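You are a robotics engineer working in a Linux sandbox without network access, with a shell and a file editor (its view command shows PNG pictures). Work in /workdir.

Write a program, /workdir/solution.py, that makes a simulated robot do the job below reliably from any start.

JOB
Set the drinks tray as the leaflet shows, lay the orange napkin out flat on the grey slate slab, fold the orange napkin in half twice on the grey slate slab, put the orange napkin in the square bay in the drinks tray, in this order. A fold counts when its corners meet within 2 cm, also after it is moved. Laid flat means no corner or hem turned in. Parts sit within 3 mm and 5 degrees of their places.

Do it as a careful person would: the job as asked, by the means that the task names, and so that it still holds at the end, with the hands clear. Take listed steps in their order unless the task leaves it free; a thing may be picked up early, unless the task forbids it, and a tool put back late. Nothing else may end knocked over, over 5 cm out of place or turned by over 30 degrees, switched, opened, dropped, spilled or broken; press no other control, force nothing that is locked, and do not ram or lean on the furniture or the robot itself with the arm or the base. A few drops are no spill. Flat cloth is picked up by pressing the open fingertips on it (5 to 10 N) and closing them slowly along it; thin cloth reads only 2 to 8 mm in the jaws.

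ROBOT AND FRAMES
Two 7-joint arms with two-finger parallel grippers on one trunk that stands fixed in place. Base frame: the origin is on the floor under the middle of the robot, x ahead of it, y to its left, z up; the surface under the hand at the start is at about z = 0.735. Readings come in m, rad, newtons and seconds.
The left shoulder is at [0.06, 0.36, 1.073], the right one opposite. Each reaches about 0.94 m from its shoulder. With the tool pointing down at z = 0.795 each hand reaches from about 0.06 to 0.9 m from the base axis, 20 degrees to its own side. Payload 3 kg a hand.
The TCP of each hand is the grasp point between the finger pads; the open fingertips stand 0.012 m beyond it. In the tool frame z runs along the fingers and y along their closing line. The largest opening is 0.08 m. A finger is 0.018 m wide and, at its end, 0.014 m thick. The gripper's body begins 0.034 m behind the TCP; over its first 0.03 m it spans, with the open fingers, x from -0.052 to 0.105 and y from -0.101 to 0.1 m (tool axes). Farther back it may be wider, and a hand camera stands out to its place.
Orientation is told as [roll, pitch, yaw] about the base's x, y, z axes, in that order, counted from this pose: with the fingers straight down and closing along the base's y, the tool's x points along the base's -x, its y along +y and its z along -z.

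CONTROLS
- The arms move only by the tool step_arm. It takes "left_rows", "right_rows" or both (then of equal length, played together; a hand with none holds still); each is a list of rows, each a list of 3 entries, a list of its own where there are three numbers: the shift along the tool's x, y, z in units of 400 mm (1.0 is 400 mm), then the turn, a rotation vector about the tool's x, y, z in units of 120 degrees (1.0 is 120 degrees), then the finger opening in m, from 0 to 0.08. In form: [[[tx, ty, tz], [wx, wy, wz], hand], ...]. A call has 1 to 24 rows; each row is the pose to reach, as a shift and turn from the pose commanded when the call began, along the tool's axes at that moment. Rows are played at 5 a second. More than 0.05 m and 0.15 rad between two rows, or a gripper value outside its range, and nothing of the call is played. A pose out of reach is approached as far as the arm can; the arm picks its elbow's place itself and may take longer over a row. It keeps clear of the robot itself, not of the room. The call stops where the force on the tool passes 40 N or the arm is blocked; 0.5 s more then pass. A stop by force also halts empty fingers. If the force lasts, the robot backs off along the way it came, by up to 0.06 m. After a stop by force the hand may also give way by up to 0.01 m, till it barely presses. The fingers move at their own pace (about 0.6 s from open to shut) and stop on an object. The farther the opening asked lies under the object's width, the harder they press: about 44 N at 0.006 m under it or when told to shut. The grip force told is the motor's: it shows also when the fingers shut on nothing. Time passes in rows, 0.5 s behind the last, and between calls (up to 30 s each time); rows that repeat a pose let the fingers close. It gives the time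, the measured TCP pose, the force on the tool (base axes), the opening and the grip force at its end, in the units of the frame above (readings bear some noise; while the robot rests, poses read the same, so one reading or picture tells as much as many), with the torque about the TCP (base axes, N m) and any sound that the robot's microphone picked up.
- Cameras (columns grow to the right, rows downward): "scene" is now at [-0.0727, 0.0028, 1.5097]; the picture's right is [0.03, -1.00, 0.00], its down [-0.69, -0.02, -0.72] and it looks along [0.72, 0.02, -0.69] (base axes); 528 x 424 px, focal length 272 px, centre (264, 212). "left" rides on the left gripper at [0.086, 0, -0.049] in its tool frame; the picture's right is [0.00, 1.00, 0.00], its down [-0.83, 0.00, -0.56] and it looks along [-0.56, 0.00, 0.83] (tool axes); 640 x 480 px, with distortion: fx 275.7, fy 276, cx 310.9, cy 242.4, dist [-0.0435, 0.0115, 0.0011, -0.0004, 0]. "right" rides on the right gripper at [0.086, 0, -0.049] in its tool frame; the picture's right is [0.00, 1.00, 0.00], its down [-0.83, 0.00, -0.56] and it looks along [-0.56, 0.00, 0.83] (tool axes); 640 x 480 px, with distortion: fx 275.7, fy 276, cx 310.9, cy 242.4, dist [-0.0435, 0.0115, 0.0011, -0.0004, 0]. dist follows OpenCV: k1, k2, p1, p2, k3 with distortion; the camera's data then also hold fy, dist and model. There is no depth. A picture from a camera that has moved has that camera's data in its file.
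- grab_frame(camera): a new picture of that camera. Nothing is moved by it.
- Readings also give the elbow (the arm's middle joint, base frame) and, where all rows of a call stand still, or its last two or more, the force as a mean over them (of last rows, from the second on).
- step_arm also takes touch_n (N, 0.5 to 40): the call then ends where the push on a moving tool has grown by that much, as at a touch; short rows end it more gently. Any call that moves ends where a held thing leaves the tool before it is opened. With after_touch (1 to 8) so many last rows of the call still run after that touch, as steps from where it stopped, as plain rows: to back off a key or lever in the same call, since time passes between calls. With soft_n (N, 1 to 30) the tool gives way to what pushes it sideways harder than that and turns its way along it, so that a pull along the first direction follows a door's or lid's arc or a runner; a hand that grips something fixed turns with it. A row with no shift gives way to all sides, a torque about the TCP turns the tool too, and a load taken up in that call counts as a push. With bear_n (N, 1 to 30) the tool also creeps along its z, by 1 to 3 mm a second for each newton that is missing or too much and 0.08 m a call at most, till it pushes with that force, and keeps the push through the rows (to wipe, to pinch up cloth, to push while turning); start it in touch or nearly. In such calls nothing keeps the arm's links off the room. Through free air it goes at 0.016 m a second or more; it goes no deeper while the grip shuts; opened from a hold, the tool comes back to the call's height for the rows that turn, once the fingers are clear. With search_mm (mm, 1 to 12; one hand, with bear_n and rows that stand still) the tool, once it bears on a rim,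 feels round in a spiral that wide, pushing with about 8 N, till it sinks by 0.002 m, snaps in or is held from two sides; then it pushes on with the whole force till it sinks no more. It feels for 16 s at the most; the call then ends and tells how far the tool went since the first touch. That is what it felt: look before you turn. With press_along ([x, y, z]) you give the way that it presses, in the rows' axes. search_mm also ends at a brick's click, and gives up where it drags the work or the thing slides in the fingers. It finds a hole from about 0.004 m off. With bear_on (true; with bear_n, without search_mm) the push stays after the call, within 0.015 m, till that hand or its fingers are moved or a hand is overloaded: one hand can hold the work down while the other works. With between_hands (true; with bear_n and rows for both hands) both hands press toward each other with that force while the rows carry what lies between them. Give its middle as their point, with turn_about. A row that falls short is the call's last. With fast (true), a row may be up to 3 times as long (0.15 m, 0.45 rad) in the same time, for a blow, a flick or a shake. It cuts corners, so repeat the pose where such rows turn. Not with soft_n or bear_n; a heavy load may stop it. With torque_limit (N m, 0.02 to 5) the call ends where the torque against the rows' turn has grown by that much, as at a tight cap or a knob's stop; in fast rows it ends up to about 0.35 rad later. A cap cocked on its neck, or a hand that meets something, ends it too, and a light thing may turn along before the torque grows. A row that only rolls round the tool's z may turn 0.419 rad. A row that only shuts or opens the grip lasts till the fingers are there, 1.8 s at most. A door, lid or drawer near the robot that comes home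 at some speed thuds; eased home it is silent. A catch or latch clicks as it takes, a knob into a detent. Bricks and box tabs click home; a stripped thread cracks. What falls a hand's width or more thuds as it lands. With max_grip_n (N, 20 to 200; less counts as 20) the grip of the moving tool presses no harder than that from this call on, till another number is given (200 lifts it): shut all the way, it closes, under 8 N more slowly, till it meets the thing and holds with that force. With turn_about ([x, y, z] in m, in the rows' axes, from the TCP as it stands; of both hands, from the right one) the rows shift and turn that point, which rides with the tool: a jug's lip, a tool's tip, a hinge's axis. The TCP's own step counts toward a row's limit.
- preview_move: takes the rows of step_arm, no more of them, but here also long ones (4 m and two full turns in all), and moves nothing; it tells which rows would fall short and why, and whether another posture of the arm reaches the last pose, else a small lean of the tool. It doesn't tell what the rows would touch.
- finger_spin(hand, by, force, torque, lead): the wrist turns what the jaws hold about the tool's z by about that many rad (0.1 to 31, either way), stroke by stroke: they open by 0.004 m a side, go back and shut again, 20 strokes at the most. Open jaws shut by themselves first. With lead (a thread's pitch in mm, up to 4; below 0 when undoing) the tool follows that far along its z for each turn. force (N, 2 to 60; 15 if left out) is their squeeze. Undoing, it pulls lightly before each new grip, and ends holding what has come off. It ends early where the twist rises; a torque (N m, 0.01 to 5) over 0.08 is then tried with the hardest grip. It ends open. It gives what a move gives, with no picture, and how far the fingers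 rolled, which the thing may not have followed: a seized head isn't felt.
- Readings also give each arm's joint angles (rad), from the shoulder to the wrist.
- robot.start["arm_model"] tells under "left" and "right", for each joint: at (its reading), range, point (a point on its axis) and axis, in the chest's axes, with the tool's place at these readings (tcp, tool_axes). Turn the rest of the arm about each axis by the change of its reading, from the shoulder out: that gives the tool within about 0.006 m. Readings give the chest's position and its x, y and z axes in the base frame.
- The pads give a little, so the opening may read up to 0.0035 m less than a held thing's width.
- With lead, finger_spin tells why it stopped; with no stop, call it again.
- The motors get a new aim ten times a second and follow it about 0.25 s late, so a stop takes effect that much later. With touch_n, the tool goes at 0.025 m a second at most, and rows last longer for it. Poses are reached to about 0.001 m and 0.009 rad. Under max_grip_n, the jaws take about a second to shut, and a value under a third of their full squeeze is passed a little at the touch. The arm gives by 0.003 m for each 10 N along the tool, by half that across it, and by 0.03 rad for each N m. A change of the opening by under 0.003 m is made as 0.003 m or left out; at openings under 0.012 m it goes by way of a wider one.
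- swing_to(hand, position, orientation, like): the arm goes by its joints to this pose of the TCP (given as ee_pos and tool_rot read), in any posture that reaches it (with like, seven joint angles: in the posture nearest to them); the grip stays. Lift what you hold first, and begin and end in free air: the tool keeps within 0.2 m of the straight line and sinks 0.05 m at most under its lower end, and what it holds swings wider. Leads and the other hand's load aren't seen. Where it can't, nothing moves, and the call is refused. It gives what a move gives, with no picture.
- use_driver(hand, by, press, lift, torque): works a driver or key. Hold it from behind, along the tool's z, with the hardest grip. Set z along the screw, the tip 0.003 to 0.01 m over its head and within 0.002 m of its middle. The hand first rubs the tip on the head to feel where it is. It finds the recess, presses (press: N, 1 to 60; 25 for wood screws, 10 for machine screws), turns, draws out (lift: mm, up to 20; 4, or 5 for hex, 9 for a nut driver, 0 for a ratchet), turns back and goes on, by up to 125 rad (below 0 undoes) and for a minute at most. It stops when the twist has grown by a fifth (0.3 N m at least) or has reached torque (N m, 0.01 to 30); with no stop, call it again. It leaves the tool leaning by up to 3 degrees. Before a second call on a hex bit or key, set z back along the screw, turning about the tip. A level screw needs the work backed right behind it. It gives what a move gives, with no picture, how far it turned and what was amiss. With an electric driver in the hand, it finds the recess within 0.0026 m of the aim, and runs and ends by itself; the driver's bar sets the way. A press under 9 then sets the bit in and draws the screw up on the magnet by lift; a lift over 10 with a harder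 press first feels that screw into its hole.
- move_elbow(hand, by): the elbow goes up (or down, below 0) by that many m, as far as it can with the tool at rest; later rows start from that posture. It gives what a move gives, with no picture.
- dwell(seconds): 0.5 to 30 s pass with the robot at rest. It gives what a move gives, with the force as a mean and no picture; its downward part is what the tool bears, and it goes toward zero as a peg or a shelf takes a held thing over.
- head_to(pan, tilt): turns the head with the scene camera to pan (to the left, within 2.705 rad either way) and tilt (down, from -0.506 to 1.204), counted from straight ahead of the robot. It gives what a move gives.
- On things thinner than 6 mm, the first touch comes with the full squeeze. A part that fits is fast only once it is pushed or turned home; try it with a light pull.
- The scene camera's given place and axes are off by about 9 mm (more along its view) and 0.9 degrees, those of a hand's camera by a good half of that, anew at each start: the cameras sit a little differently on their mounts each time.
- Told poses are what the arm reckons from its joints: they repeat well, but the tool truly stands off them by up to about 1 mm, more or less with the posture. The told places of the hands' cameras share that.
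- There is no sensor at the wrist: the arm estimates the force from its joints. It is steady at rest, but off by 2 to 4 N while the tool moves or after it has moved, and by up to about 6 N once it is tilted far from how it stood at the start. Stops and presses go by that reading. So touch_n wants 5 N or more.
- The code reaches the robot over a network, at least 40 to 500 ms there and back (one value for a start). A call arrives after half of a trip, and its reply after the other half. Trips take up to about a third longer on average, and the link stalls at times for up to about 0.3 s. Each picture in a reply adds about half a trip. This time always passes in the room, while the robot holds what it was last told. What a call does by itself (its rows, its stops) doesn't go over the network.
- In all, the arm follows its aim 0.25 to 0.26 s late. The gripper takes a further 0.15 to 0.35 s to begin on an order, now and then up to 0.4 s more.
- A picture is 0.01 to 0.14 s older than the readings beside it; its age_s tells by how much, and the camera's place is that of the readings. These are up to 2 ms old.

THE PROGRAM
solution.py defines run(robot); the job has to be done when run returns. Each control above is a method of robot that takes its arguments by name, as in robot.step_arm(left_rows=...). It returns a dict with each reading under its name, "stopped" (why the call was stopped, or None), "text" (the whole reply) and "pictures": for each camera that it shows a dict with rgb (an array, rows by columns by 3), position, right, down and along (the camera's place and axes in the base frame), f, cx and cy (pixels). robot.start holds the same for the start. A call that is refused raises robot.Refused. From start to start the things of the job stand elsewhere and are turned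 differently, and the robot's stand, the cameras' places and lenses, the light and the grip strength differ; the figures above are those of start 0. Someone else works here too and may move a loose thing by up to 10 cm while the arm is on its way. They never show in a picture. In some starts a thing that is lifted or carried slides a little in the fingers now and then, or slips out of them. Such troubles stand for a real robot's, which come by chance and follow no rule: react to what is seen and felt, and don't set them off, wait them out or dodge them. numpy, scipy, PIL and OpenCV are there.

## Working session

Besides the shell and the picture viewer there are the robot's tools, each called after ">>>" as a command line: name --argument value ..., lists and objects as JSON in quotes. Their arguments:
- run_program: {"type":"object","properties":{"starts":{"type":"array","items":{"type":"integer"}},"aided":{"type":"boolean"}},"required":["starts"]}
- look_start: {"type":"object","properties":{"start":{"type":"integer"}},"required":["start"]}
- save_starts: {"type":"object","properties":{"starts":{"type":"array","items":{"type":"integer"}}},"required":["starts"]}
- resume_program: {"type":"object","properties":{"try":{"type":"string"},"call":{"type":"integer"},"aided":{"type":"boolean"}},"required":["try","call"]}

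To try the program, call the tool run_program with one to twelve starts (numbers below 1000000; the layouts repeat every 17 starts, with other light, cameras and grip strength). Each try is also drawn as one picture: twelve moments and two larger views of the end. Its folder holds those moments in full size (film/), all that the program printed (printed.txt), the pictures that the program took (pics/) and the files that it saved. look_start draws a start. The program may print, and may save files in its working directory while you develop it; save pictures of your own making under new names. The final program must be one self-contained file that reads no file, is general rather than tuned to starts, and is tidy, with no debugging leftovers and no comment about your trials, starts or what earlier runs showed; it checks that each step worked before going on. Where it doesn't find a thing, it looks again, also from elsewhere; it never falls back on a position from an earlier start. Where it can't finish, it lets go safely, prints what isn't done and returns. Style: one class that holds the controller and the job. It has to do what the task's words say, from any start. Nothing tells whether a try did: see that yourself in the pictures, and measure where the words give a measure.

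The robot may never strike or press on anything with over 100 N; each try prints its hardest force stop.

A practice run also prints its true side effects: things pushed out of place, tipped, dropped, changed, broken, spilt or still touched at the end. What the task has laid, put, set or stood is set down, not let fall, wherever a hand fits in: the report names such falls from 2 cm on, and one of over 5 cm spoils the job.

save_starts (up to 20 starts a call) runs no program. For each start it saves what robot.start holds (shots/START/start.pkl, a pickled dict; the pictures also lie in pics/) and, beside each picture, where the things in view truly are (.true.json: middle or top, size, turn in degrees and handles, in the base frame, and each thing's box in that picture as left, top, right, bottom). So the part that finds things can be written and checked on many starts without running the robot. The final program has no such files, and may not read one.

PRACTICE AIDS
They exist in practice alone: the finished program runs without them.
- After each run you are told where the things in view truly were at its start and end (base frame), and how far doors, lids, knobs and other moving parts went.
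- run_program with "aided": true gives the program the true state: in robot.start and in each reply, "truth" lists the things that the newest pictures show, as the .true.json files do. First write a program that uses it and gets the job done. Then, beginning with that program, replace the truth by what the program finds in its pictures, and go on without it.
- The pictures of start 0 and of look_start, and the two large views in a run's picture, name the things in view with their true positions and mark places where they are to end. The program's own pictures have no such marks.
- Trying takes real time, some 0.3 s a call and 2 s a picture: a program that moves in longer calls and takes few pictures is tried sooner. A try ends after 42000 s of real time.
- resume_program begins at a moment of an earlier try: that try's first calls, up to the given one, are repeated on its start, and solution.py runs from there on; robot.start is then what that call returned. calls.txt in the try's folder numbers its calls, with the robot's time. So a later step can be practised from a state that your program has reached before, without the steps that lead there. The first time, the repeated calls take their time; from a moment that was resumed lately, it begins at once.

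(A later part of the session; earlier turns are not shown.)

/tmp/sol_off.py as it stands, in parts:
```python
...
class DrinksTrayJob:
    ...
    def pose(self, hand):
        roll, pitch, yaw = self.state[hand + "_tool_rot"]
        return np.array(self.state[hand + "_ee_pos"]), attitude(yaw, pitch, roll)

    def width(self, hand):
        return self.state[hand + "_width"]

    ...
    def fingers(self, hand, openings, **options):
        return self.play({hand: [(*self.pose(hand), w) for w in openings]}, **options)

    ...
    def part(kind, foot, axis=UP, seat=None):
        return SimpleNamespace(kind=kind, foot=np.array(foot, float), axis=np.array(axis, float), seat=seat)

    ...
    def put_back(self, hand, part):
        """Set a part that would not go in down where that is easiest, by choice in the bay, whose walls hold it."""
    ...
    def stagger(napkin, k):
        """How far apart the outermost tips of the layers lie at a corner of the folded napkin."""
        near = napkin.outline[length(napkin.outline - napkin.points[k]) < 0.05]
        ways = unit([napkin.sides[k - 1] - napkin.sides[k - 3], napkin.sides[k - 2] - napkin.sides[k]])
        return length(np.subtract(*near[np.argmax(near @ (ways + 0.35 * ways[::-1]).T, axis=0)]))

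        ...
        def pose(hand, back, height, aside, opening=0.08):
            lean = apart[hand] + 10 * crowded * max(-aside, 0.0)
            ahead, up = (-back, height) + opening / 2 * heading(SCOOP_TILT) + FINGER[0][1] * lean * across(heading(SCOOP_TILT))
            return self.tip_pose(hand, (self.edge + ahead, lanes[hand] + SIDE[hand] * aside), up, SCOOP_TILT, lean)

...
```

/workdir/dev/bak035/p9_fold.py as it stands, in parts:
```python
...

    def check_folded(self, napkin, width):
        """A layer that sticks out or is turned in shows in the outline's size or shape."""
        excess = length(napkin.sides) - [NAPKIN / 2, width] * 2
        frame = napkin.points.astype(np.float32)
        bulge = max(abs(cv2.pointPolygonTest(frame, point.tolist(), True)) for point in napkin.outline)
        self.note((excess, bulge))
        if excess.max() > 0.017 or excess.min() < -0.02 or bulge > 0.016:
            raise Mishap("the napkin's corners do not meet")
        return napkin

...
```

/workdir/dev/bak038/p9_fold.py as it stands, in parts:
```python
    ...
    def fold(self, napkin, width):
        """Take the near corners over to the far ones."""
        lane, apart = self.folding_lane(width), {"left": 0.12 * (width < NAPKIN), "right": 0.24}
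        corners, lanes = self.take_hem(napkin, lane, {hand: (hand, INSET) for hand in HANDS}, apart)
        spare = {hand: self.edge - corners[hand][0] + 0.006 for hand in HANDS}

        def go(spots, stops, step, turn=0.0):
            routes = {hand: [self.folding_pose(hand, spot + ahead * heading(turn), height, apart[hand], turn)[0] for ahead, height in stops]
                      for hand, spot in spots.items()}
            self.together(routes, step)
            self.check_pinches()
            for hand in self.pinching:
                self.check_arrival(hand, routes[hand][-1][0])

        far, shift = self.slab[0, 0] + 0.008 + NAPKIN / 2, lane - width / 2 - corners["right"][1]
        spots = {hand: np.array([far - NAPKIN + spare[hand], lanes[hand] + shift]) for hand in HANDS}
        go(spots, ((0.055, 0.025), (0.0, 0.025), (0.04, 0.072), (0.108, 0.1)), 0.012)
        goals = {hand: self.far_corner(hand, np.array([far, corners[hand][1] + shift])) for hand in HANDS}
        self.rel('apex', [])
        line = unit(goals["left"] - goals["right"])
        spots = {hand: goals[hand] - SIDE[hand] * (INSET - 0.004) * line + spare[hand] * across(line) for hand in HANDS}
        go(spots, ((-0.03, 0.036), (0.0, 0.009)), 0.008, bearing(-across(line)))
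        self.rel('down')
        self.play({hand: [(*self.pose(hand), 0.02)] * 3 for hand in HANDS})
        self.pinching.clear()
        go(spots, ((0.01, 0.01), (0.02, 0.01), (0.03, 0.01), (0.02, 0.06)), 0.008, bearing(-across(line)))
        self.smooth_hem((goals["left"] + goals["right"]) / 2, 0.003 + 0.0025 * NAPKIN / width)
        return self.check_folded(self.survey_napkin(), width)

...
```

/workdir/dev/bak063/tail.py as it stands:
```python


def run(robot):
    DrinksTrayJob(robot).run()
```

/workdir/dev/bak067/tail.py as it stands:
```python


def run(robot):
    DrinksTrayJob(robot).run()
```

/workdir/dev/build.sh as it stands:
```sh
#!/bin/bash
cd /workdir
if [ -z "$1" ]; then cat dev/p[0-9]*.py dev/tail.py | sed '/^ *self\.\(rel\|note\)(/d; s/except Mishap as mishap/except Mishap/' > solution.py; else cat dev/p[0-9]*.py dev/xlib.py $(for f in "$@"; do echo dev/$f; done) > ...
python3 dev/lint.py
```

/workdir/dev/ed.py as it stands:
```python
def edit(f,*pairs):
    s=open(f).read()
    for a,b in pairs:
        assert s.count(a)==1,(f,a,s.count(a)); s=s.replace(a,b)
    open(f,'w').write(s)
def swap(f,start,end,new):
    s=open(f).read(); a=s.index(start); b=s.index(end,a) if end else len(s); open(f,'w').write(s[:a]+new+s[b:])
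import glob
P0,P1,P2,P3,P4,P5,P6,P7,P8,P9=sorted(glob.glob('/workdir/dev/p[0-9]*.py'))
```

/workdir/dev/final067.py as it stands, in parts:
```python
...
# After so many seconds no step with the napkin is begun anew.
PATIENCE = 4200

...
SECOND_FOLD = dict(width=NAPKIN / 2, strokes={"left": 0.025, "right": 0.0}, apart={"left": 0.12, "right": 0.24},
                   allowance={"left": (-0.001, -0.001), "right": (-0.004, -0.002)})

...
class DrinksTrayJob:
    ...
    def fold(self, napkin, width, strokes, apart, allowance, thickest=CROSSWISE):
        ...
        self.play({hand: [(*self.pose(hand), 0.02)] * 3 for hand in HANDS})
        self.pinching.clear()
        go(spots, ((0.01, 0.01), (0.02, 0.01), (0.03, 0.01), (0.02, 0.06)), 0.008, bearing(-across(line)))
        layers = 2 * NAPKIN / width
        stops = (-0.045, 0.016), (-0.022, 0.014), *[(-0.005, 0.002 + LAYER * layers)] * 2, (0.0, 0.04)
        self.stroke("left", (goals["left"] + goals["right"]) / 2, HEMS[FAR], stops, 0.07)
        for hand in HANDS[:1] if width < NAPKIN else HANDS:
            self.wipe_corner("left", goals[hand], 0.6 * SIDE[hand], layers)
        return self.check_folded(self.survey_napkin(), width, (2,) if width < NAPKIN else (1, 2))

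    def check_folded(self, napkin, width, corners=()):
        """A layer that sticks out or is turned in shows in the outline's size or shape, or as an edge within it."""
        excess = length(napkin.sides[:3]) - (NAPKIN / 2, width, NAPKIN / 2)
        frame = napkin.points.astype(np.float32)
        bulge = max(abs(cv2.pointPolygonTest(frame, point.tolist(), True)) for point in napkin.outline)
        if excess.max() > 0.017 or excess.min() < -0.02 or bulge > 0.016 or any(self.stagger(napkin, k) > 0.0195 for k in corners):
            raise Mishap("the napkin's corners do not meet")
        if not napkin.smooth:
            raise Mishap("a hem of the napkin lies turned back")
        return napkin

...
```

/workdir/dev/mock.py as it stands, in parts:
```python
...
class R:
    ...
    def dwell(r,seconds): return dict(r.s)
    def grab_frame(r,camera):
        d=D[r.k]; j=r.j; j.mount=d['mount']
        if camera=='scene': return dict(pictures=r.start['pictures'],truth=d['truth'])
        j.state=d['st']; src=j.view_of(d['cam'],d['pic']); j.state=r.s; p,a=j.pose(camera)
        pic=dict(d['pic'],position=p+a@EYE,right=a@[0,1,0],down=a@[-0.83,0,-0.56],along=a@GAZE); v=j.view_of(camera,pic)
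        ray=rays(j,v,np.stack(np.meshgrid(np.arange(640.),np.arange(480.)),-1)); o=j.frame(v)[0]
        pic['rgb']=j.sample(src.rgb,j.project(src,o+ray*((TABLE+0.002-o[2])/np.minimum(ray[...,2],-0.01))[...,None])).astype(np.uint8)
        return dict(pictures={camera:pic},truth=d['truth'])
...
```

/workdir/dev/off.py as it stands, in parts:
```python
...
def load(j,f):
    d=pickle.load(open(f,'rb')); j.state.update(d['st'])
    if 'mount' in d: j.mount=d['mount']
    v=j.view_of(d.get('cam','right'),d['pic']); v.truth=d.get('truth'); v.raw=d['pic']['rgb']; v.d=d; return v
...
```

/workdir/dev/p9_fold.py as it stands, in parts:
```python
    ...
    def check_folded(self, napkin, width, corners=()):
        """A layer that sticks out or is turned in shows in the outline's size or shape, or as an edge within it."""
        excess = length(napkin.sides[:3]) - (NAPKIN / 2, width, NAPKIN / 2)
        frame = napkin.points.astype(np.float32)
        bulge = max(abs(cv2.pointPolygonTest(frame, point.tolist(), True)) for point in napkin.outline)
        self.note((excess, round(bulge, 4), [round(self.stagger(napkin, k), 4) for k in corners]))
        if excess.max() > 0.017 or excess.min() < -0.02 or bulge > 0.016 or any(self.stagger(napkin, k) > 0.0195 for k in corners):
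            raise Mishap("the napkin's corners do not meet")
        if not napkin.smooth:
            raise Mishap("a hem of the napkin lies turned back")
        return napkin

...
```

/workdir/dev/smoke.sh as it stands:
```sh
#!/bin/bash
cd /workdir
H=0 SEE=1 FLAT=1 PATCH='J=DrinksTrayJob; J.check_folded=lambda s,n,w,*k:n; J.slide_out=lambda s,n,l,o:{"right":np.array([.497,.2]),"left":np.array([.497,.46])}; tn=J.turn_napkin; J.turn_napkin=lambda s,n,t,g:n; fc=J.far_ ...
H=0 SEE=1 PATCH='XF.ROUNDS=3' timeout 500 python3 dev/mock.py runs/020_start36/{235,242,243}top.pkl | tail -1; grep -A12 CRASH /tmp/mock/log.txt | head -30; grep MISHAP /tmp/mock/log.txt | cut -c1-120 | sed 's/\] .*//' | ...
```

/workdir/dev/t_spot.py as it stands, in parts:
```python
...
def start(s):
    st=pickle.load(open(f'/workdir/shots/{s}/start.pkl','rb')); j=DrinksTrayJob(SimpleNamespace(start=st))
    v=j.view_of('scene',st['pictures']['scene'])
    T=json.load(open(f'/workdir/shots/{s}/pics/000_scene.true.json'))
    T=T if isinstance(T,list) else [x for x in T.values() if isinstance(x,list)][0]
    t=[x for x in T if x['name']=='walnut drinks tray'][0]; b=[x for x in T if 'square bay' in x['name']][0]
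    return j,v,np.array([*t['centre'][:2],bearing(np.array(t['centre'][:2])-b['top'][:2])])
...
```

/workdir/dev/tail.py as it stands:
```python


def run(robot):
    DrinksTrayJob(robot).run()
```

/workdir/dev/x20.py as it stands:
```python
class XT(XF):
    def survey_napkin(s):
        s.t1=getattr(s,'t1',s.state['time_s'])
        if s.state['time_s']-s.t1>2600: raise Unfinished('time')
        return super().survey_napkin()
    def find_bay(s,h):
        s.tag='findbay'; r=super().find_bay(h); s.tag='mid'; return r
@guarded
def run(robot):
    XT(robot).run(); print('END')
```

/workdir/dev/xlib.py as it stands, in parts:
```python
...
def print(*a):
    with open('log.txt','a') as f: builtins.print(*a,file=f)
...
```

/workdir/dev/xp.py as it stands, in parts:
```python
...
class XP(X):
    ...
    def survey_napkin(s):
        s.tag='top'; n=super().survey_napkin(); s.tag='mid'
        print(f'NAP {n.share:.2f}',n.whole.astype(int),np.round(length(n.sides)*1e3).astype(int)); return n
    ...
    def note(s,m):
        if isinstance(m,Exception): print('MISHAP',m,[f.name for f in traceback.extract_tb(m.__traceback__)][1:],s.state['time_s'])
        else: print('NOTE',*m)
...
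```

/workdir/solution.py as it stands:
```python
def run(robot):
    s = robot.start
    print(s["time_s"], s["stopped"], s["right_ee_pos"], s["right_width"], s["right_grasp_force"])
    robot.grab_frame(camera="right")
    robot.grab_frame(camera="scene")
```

```bash
cd /workdir; python3 - <<'E'
exec(open('/workdir/dev/ed.py').read())
edit(P9,('''self.check_folded(self.survey_napkin(), width, (2,) if width < NAPKIN else (1, 2))''','''self.check_folded(self.survey_napkin(), width)'''),
('''def check_folded(self, napkin, width, corners=()):''','''def check_folded(self, napkin, width):'''),
('''        self.note((excess, round(bulge, 4), [round(self.stagger(napkin, k), 4) for k in corners]))
''','''        stagger = max(self.stagger(napkin, k) for k in range(4))
        self.note((excess, round(bulge, 4), round(stagger, 4)))
'''),
('''any(self.stagger(napkin, k) > 0.0195 for k in corners)''','''stagger > 0.0198'''))
edit(P0,('PATIENCE = 4200','PATIENCE = 6000'),
('''allowance={"left": (-0.001, -0.001), "right": (-0.004, -0.002)})''','''allowance={"left": (-0.001, 0.001), "right": (-0.003, 0.002)})'''))
E
cat > dev/x28.py <<'E'
@guarded
def run(robot):
    st=pickle.load(open('/workdir/shots/0/start.pkl','rb')); st.pop('pictures'); st.update({k:v for k,v in robot.start.items() if k!='pictures'})
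    s=DrinksTrayJob(SimpleNamespace(start=st)); s.robot=robot
    s.opening['right']=0.0
    s.fingers('right',[0.0]*2); print('W',s.width('right'),s.pose('right')[0])
    s.held['right']=s.part('glass',np.zeros(3))
    s.put_back('right',None); print('W',s.width('right'),s.pose('right')[0],s.state['stopped'])
    robot.grab_frame(camera='right'); robot.dwell(seconds=2); robot.grab_frame(camera='right')
E
ls dev/x2*.py; dev/build.sh xp.py xf.py x28.py
```

```text
dev/x2.py
dev/x20.py
dev/x21.py
dev/x22.py
dev/x23.py
dev/x24.py
dev/x25.py
dev/x26.py
dev/x27.py
dev/x28.py
UNUSED {'run'}
```

>>> resume_program --try "067_start225" --call 165

```text
start 225: the program ran to its end; ended at 313 s after 8 calls; force stops 0; side effects: none; picture: runs/070_start225/film.png
truly, at the start (base frame, m): walnut drinks tray middle [0.787, -0.091, 0.746], turned -95.0 degrees; walnut wine decanter middle [0.877, -0.354, 0.799], turned -11.0 degrees; amber glass stopper middle [0.614, -0.13, 0.753], turned 113.0 degrees; green liqueur glass middle [0.559, 0.097, 0.762], turned -105.0 degrees; green liqueur glass middle [0.621, 0.028, 0.762], turned 128.0 degrees; green liqueur glass middle [0.628, -0.059, 0.762], turned 58.0 degrees; green liqueur glass middle [0.547, -0.119, 0.762], turned 57.0 degrees; green liqueur glass middle [0.622, -0.281, 0.762], turned 0.0 degrees; green liqueur glass middle [0.628, -0.203, 0.762], turned -123.0 degrees; yellow olive pot middle [0.668, -0.357, 0.759], turned -78.0 degrees; yellow pot lid middle [0.577, -0.367, 0.75], turned 25.0 degrees; orange napkin middle [0.728, 0.286, 0.75], its own corners [[0.766, 0.341, 0.736], [0.786, 0.238, 0.736], [0.677, 0.166, 0.736], [0.679, 0.39, 0.737]], 40% lying open; grey slate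 slab top [0.72, 0.313, 0.735], turned 0.0 degrees; square bay in the drinks tray top [0.795, 0.003, 0.743], turned -95.0 degrees; wooden stopper ring middle [0.738, -0.342, 0.743], turned -90.0 degrees; brass acorn cap middle [0.785, 0.515, 0.747], turned -90.0 degrees
truly, at the end (base frame, m): walnut drinks tray middle [0.787, -0.091, 0.746], turned -95.0 degrees; walnut wine decanter middle [0.831, -0.131, 0.807], turned -23.0 degrees; amber glass stopper middle [0.831, -0.131, 0.876], turned -133.0 degrees; green liqueur glass middle [0.559, 0.097, 0.762], turned -105.0 degrees; green liqueur glass middle [0.779, -0.197, 0.77], turned 120.0 degrees; green liqueur glass middle [0.651, -0.153, 0.762], turned 55.0 degrees; green liqueur glass middle [0.547, -0.119, 0.762], turned 57.0 degrees; green liqueur glass middle [0.842, -0.202, 0.77], turned 8.0 degrees; green liqueur glass middle [0.837, -0.257, 0.77], turned -78.0 degrees; yellow olive pot middle [0.734, -0.124, 0.767], turned -109.0 degrees; yellow pot lid middle [0.733, -0.124, 0.799], turned 47.0 degrees; orange napkin middle [0.728, 0.286, 0.75], its own corners [[0.766, 0.341, 0.736], [0.786, 0.238, 0.736], [0.677, 0.166, 0.736], [0.679, 0.39, 0.737]], 40% lying open; grey slate slab top [0.72, 0.313, 0.735], turned 0.0 degrees; square bay in the drinks tray top [0.795, 0.003, 0.743], turned -95.0 degrees; wooden stopper ring middle [0.738, -0.342, 0.743], turned -90.0 degrees; leaflet middle [1.025, -0.048, 0.868], turned -91.0 degrees
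```

```bash
cd /workdir; dev/build.sh xp.py xf.py x20.py; timeout 550 dev/smoke.sh 2>/dev/null | grep -v MISHAP | head -12 | cut -c1-200
```

```text
ok 91 calls 320 s
ok 983 calls 2616 s
```

```bash
cd /workdir; dev/build.sh; diff solution.py dev/final067.py; cp solution.py dev/final071.py; mkdir -p dev/bak071; cp dev/p[0-9]*.py dev/tail.py dev/bak071/; for d in runs/067_start2{14,15,17,18,19,20,21,22,23,24,25} runs/050_start1* runs/055_* runs/056_* runs/063_start205 runs/063_start208 runs/066_*; do rm -rf $d/pics $d/film; done; find runs -type f | wc -l; python3 -c "import ast;ast.parse(open('solution.py').read())"; grep -n "self.note(\|self.rel(" solution.py
```

```text
21c21
< PATIENCE = 6000
---
> PATIENCE = 4200
113c113
<                    allowance={"left": (-0.001, 0.001), "right": (-0.003, 0.002)})
---
>                    allowance={"left": (-0.001, -0.001), "right": (-0.004, -0.002)})
1297,1301d1296
<         if self.held[hand]:
<             self.come_clear(hand)
< 
<     def come_clear(self, hand):
<         """Leave a part that has slipped; if the jaws have caught it by its rim, see it stand before they open."""
1303,1307d1297
<         self.fingers(hand, [0.0] * 2)
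<         if self.width(hand) > THINNEST:
<             self.move(hand, at(self.pose(hand)[0], TABLE), step=0.004, touch_n=6)
<             self.fingers(hand, [self.width(hand) + 0.01] * 2)
<             self.move(hand, self.pose(hand)[0] + 0.04 * UP, step=0.005)
2024c2014
<         return self.check_folded(self.survey_napkin(), width)
---
>         return self.check_folded(self.survey_napkin(), width, (2,) if width < NAPKIN else (1, 2))
2026c2016
<     def check_folded(self, napkin, width):
---
>     def check_folded(self, napkin, width, corners=()):
2031,2032c2021
<         stagger = max(self.stagger(napkin, k) for k in range(4))
<         if excess.max() > 0.017 or excess.min() < -0.02 or bulge > 0.016 or stagger > 0.0198:
---
>         if excess.max() > 0.017 or excess.min() < -0.02 or bulge > 0.016 or any(self.stagger(napkin, k) > 0.0195 for k in corners):
4062
```

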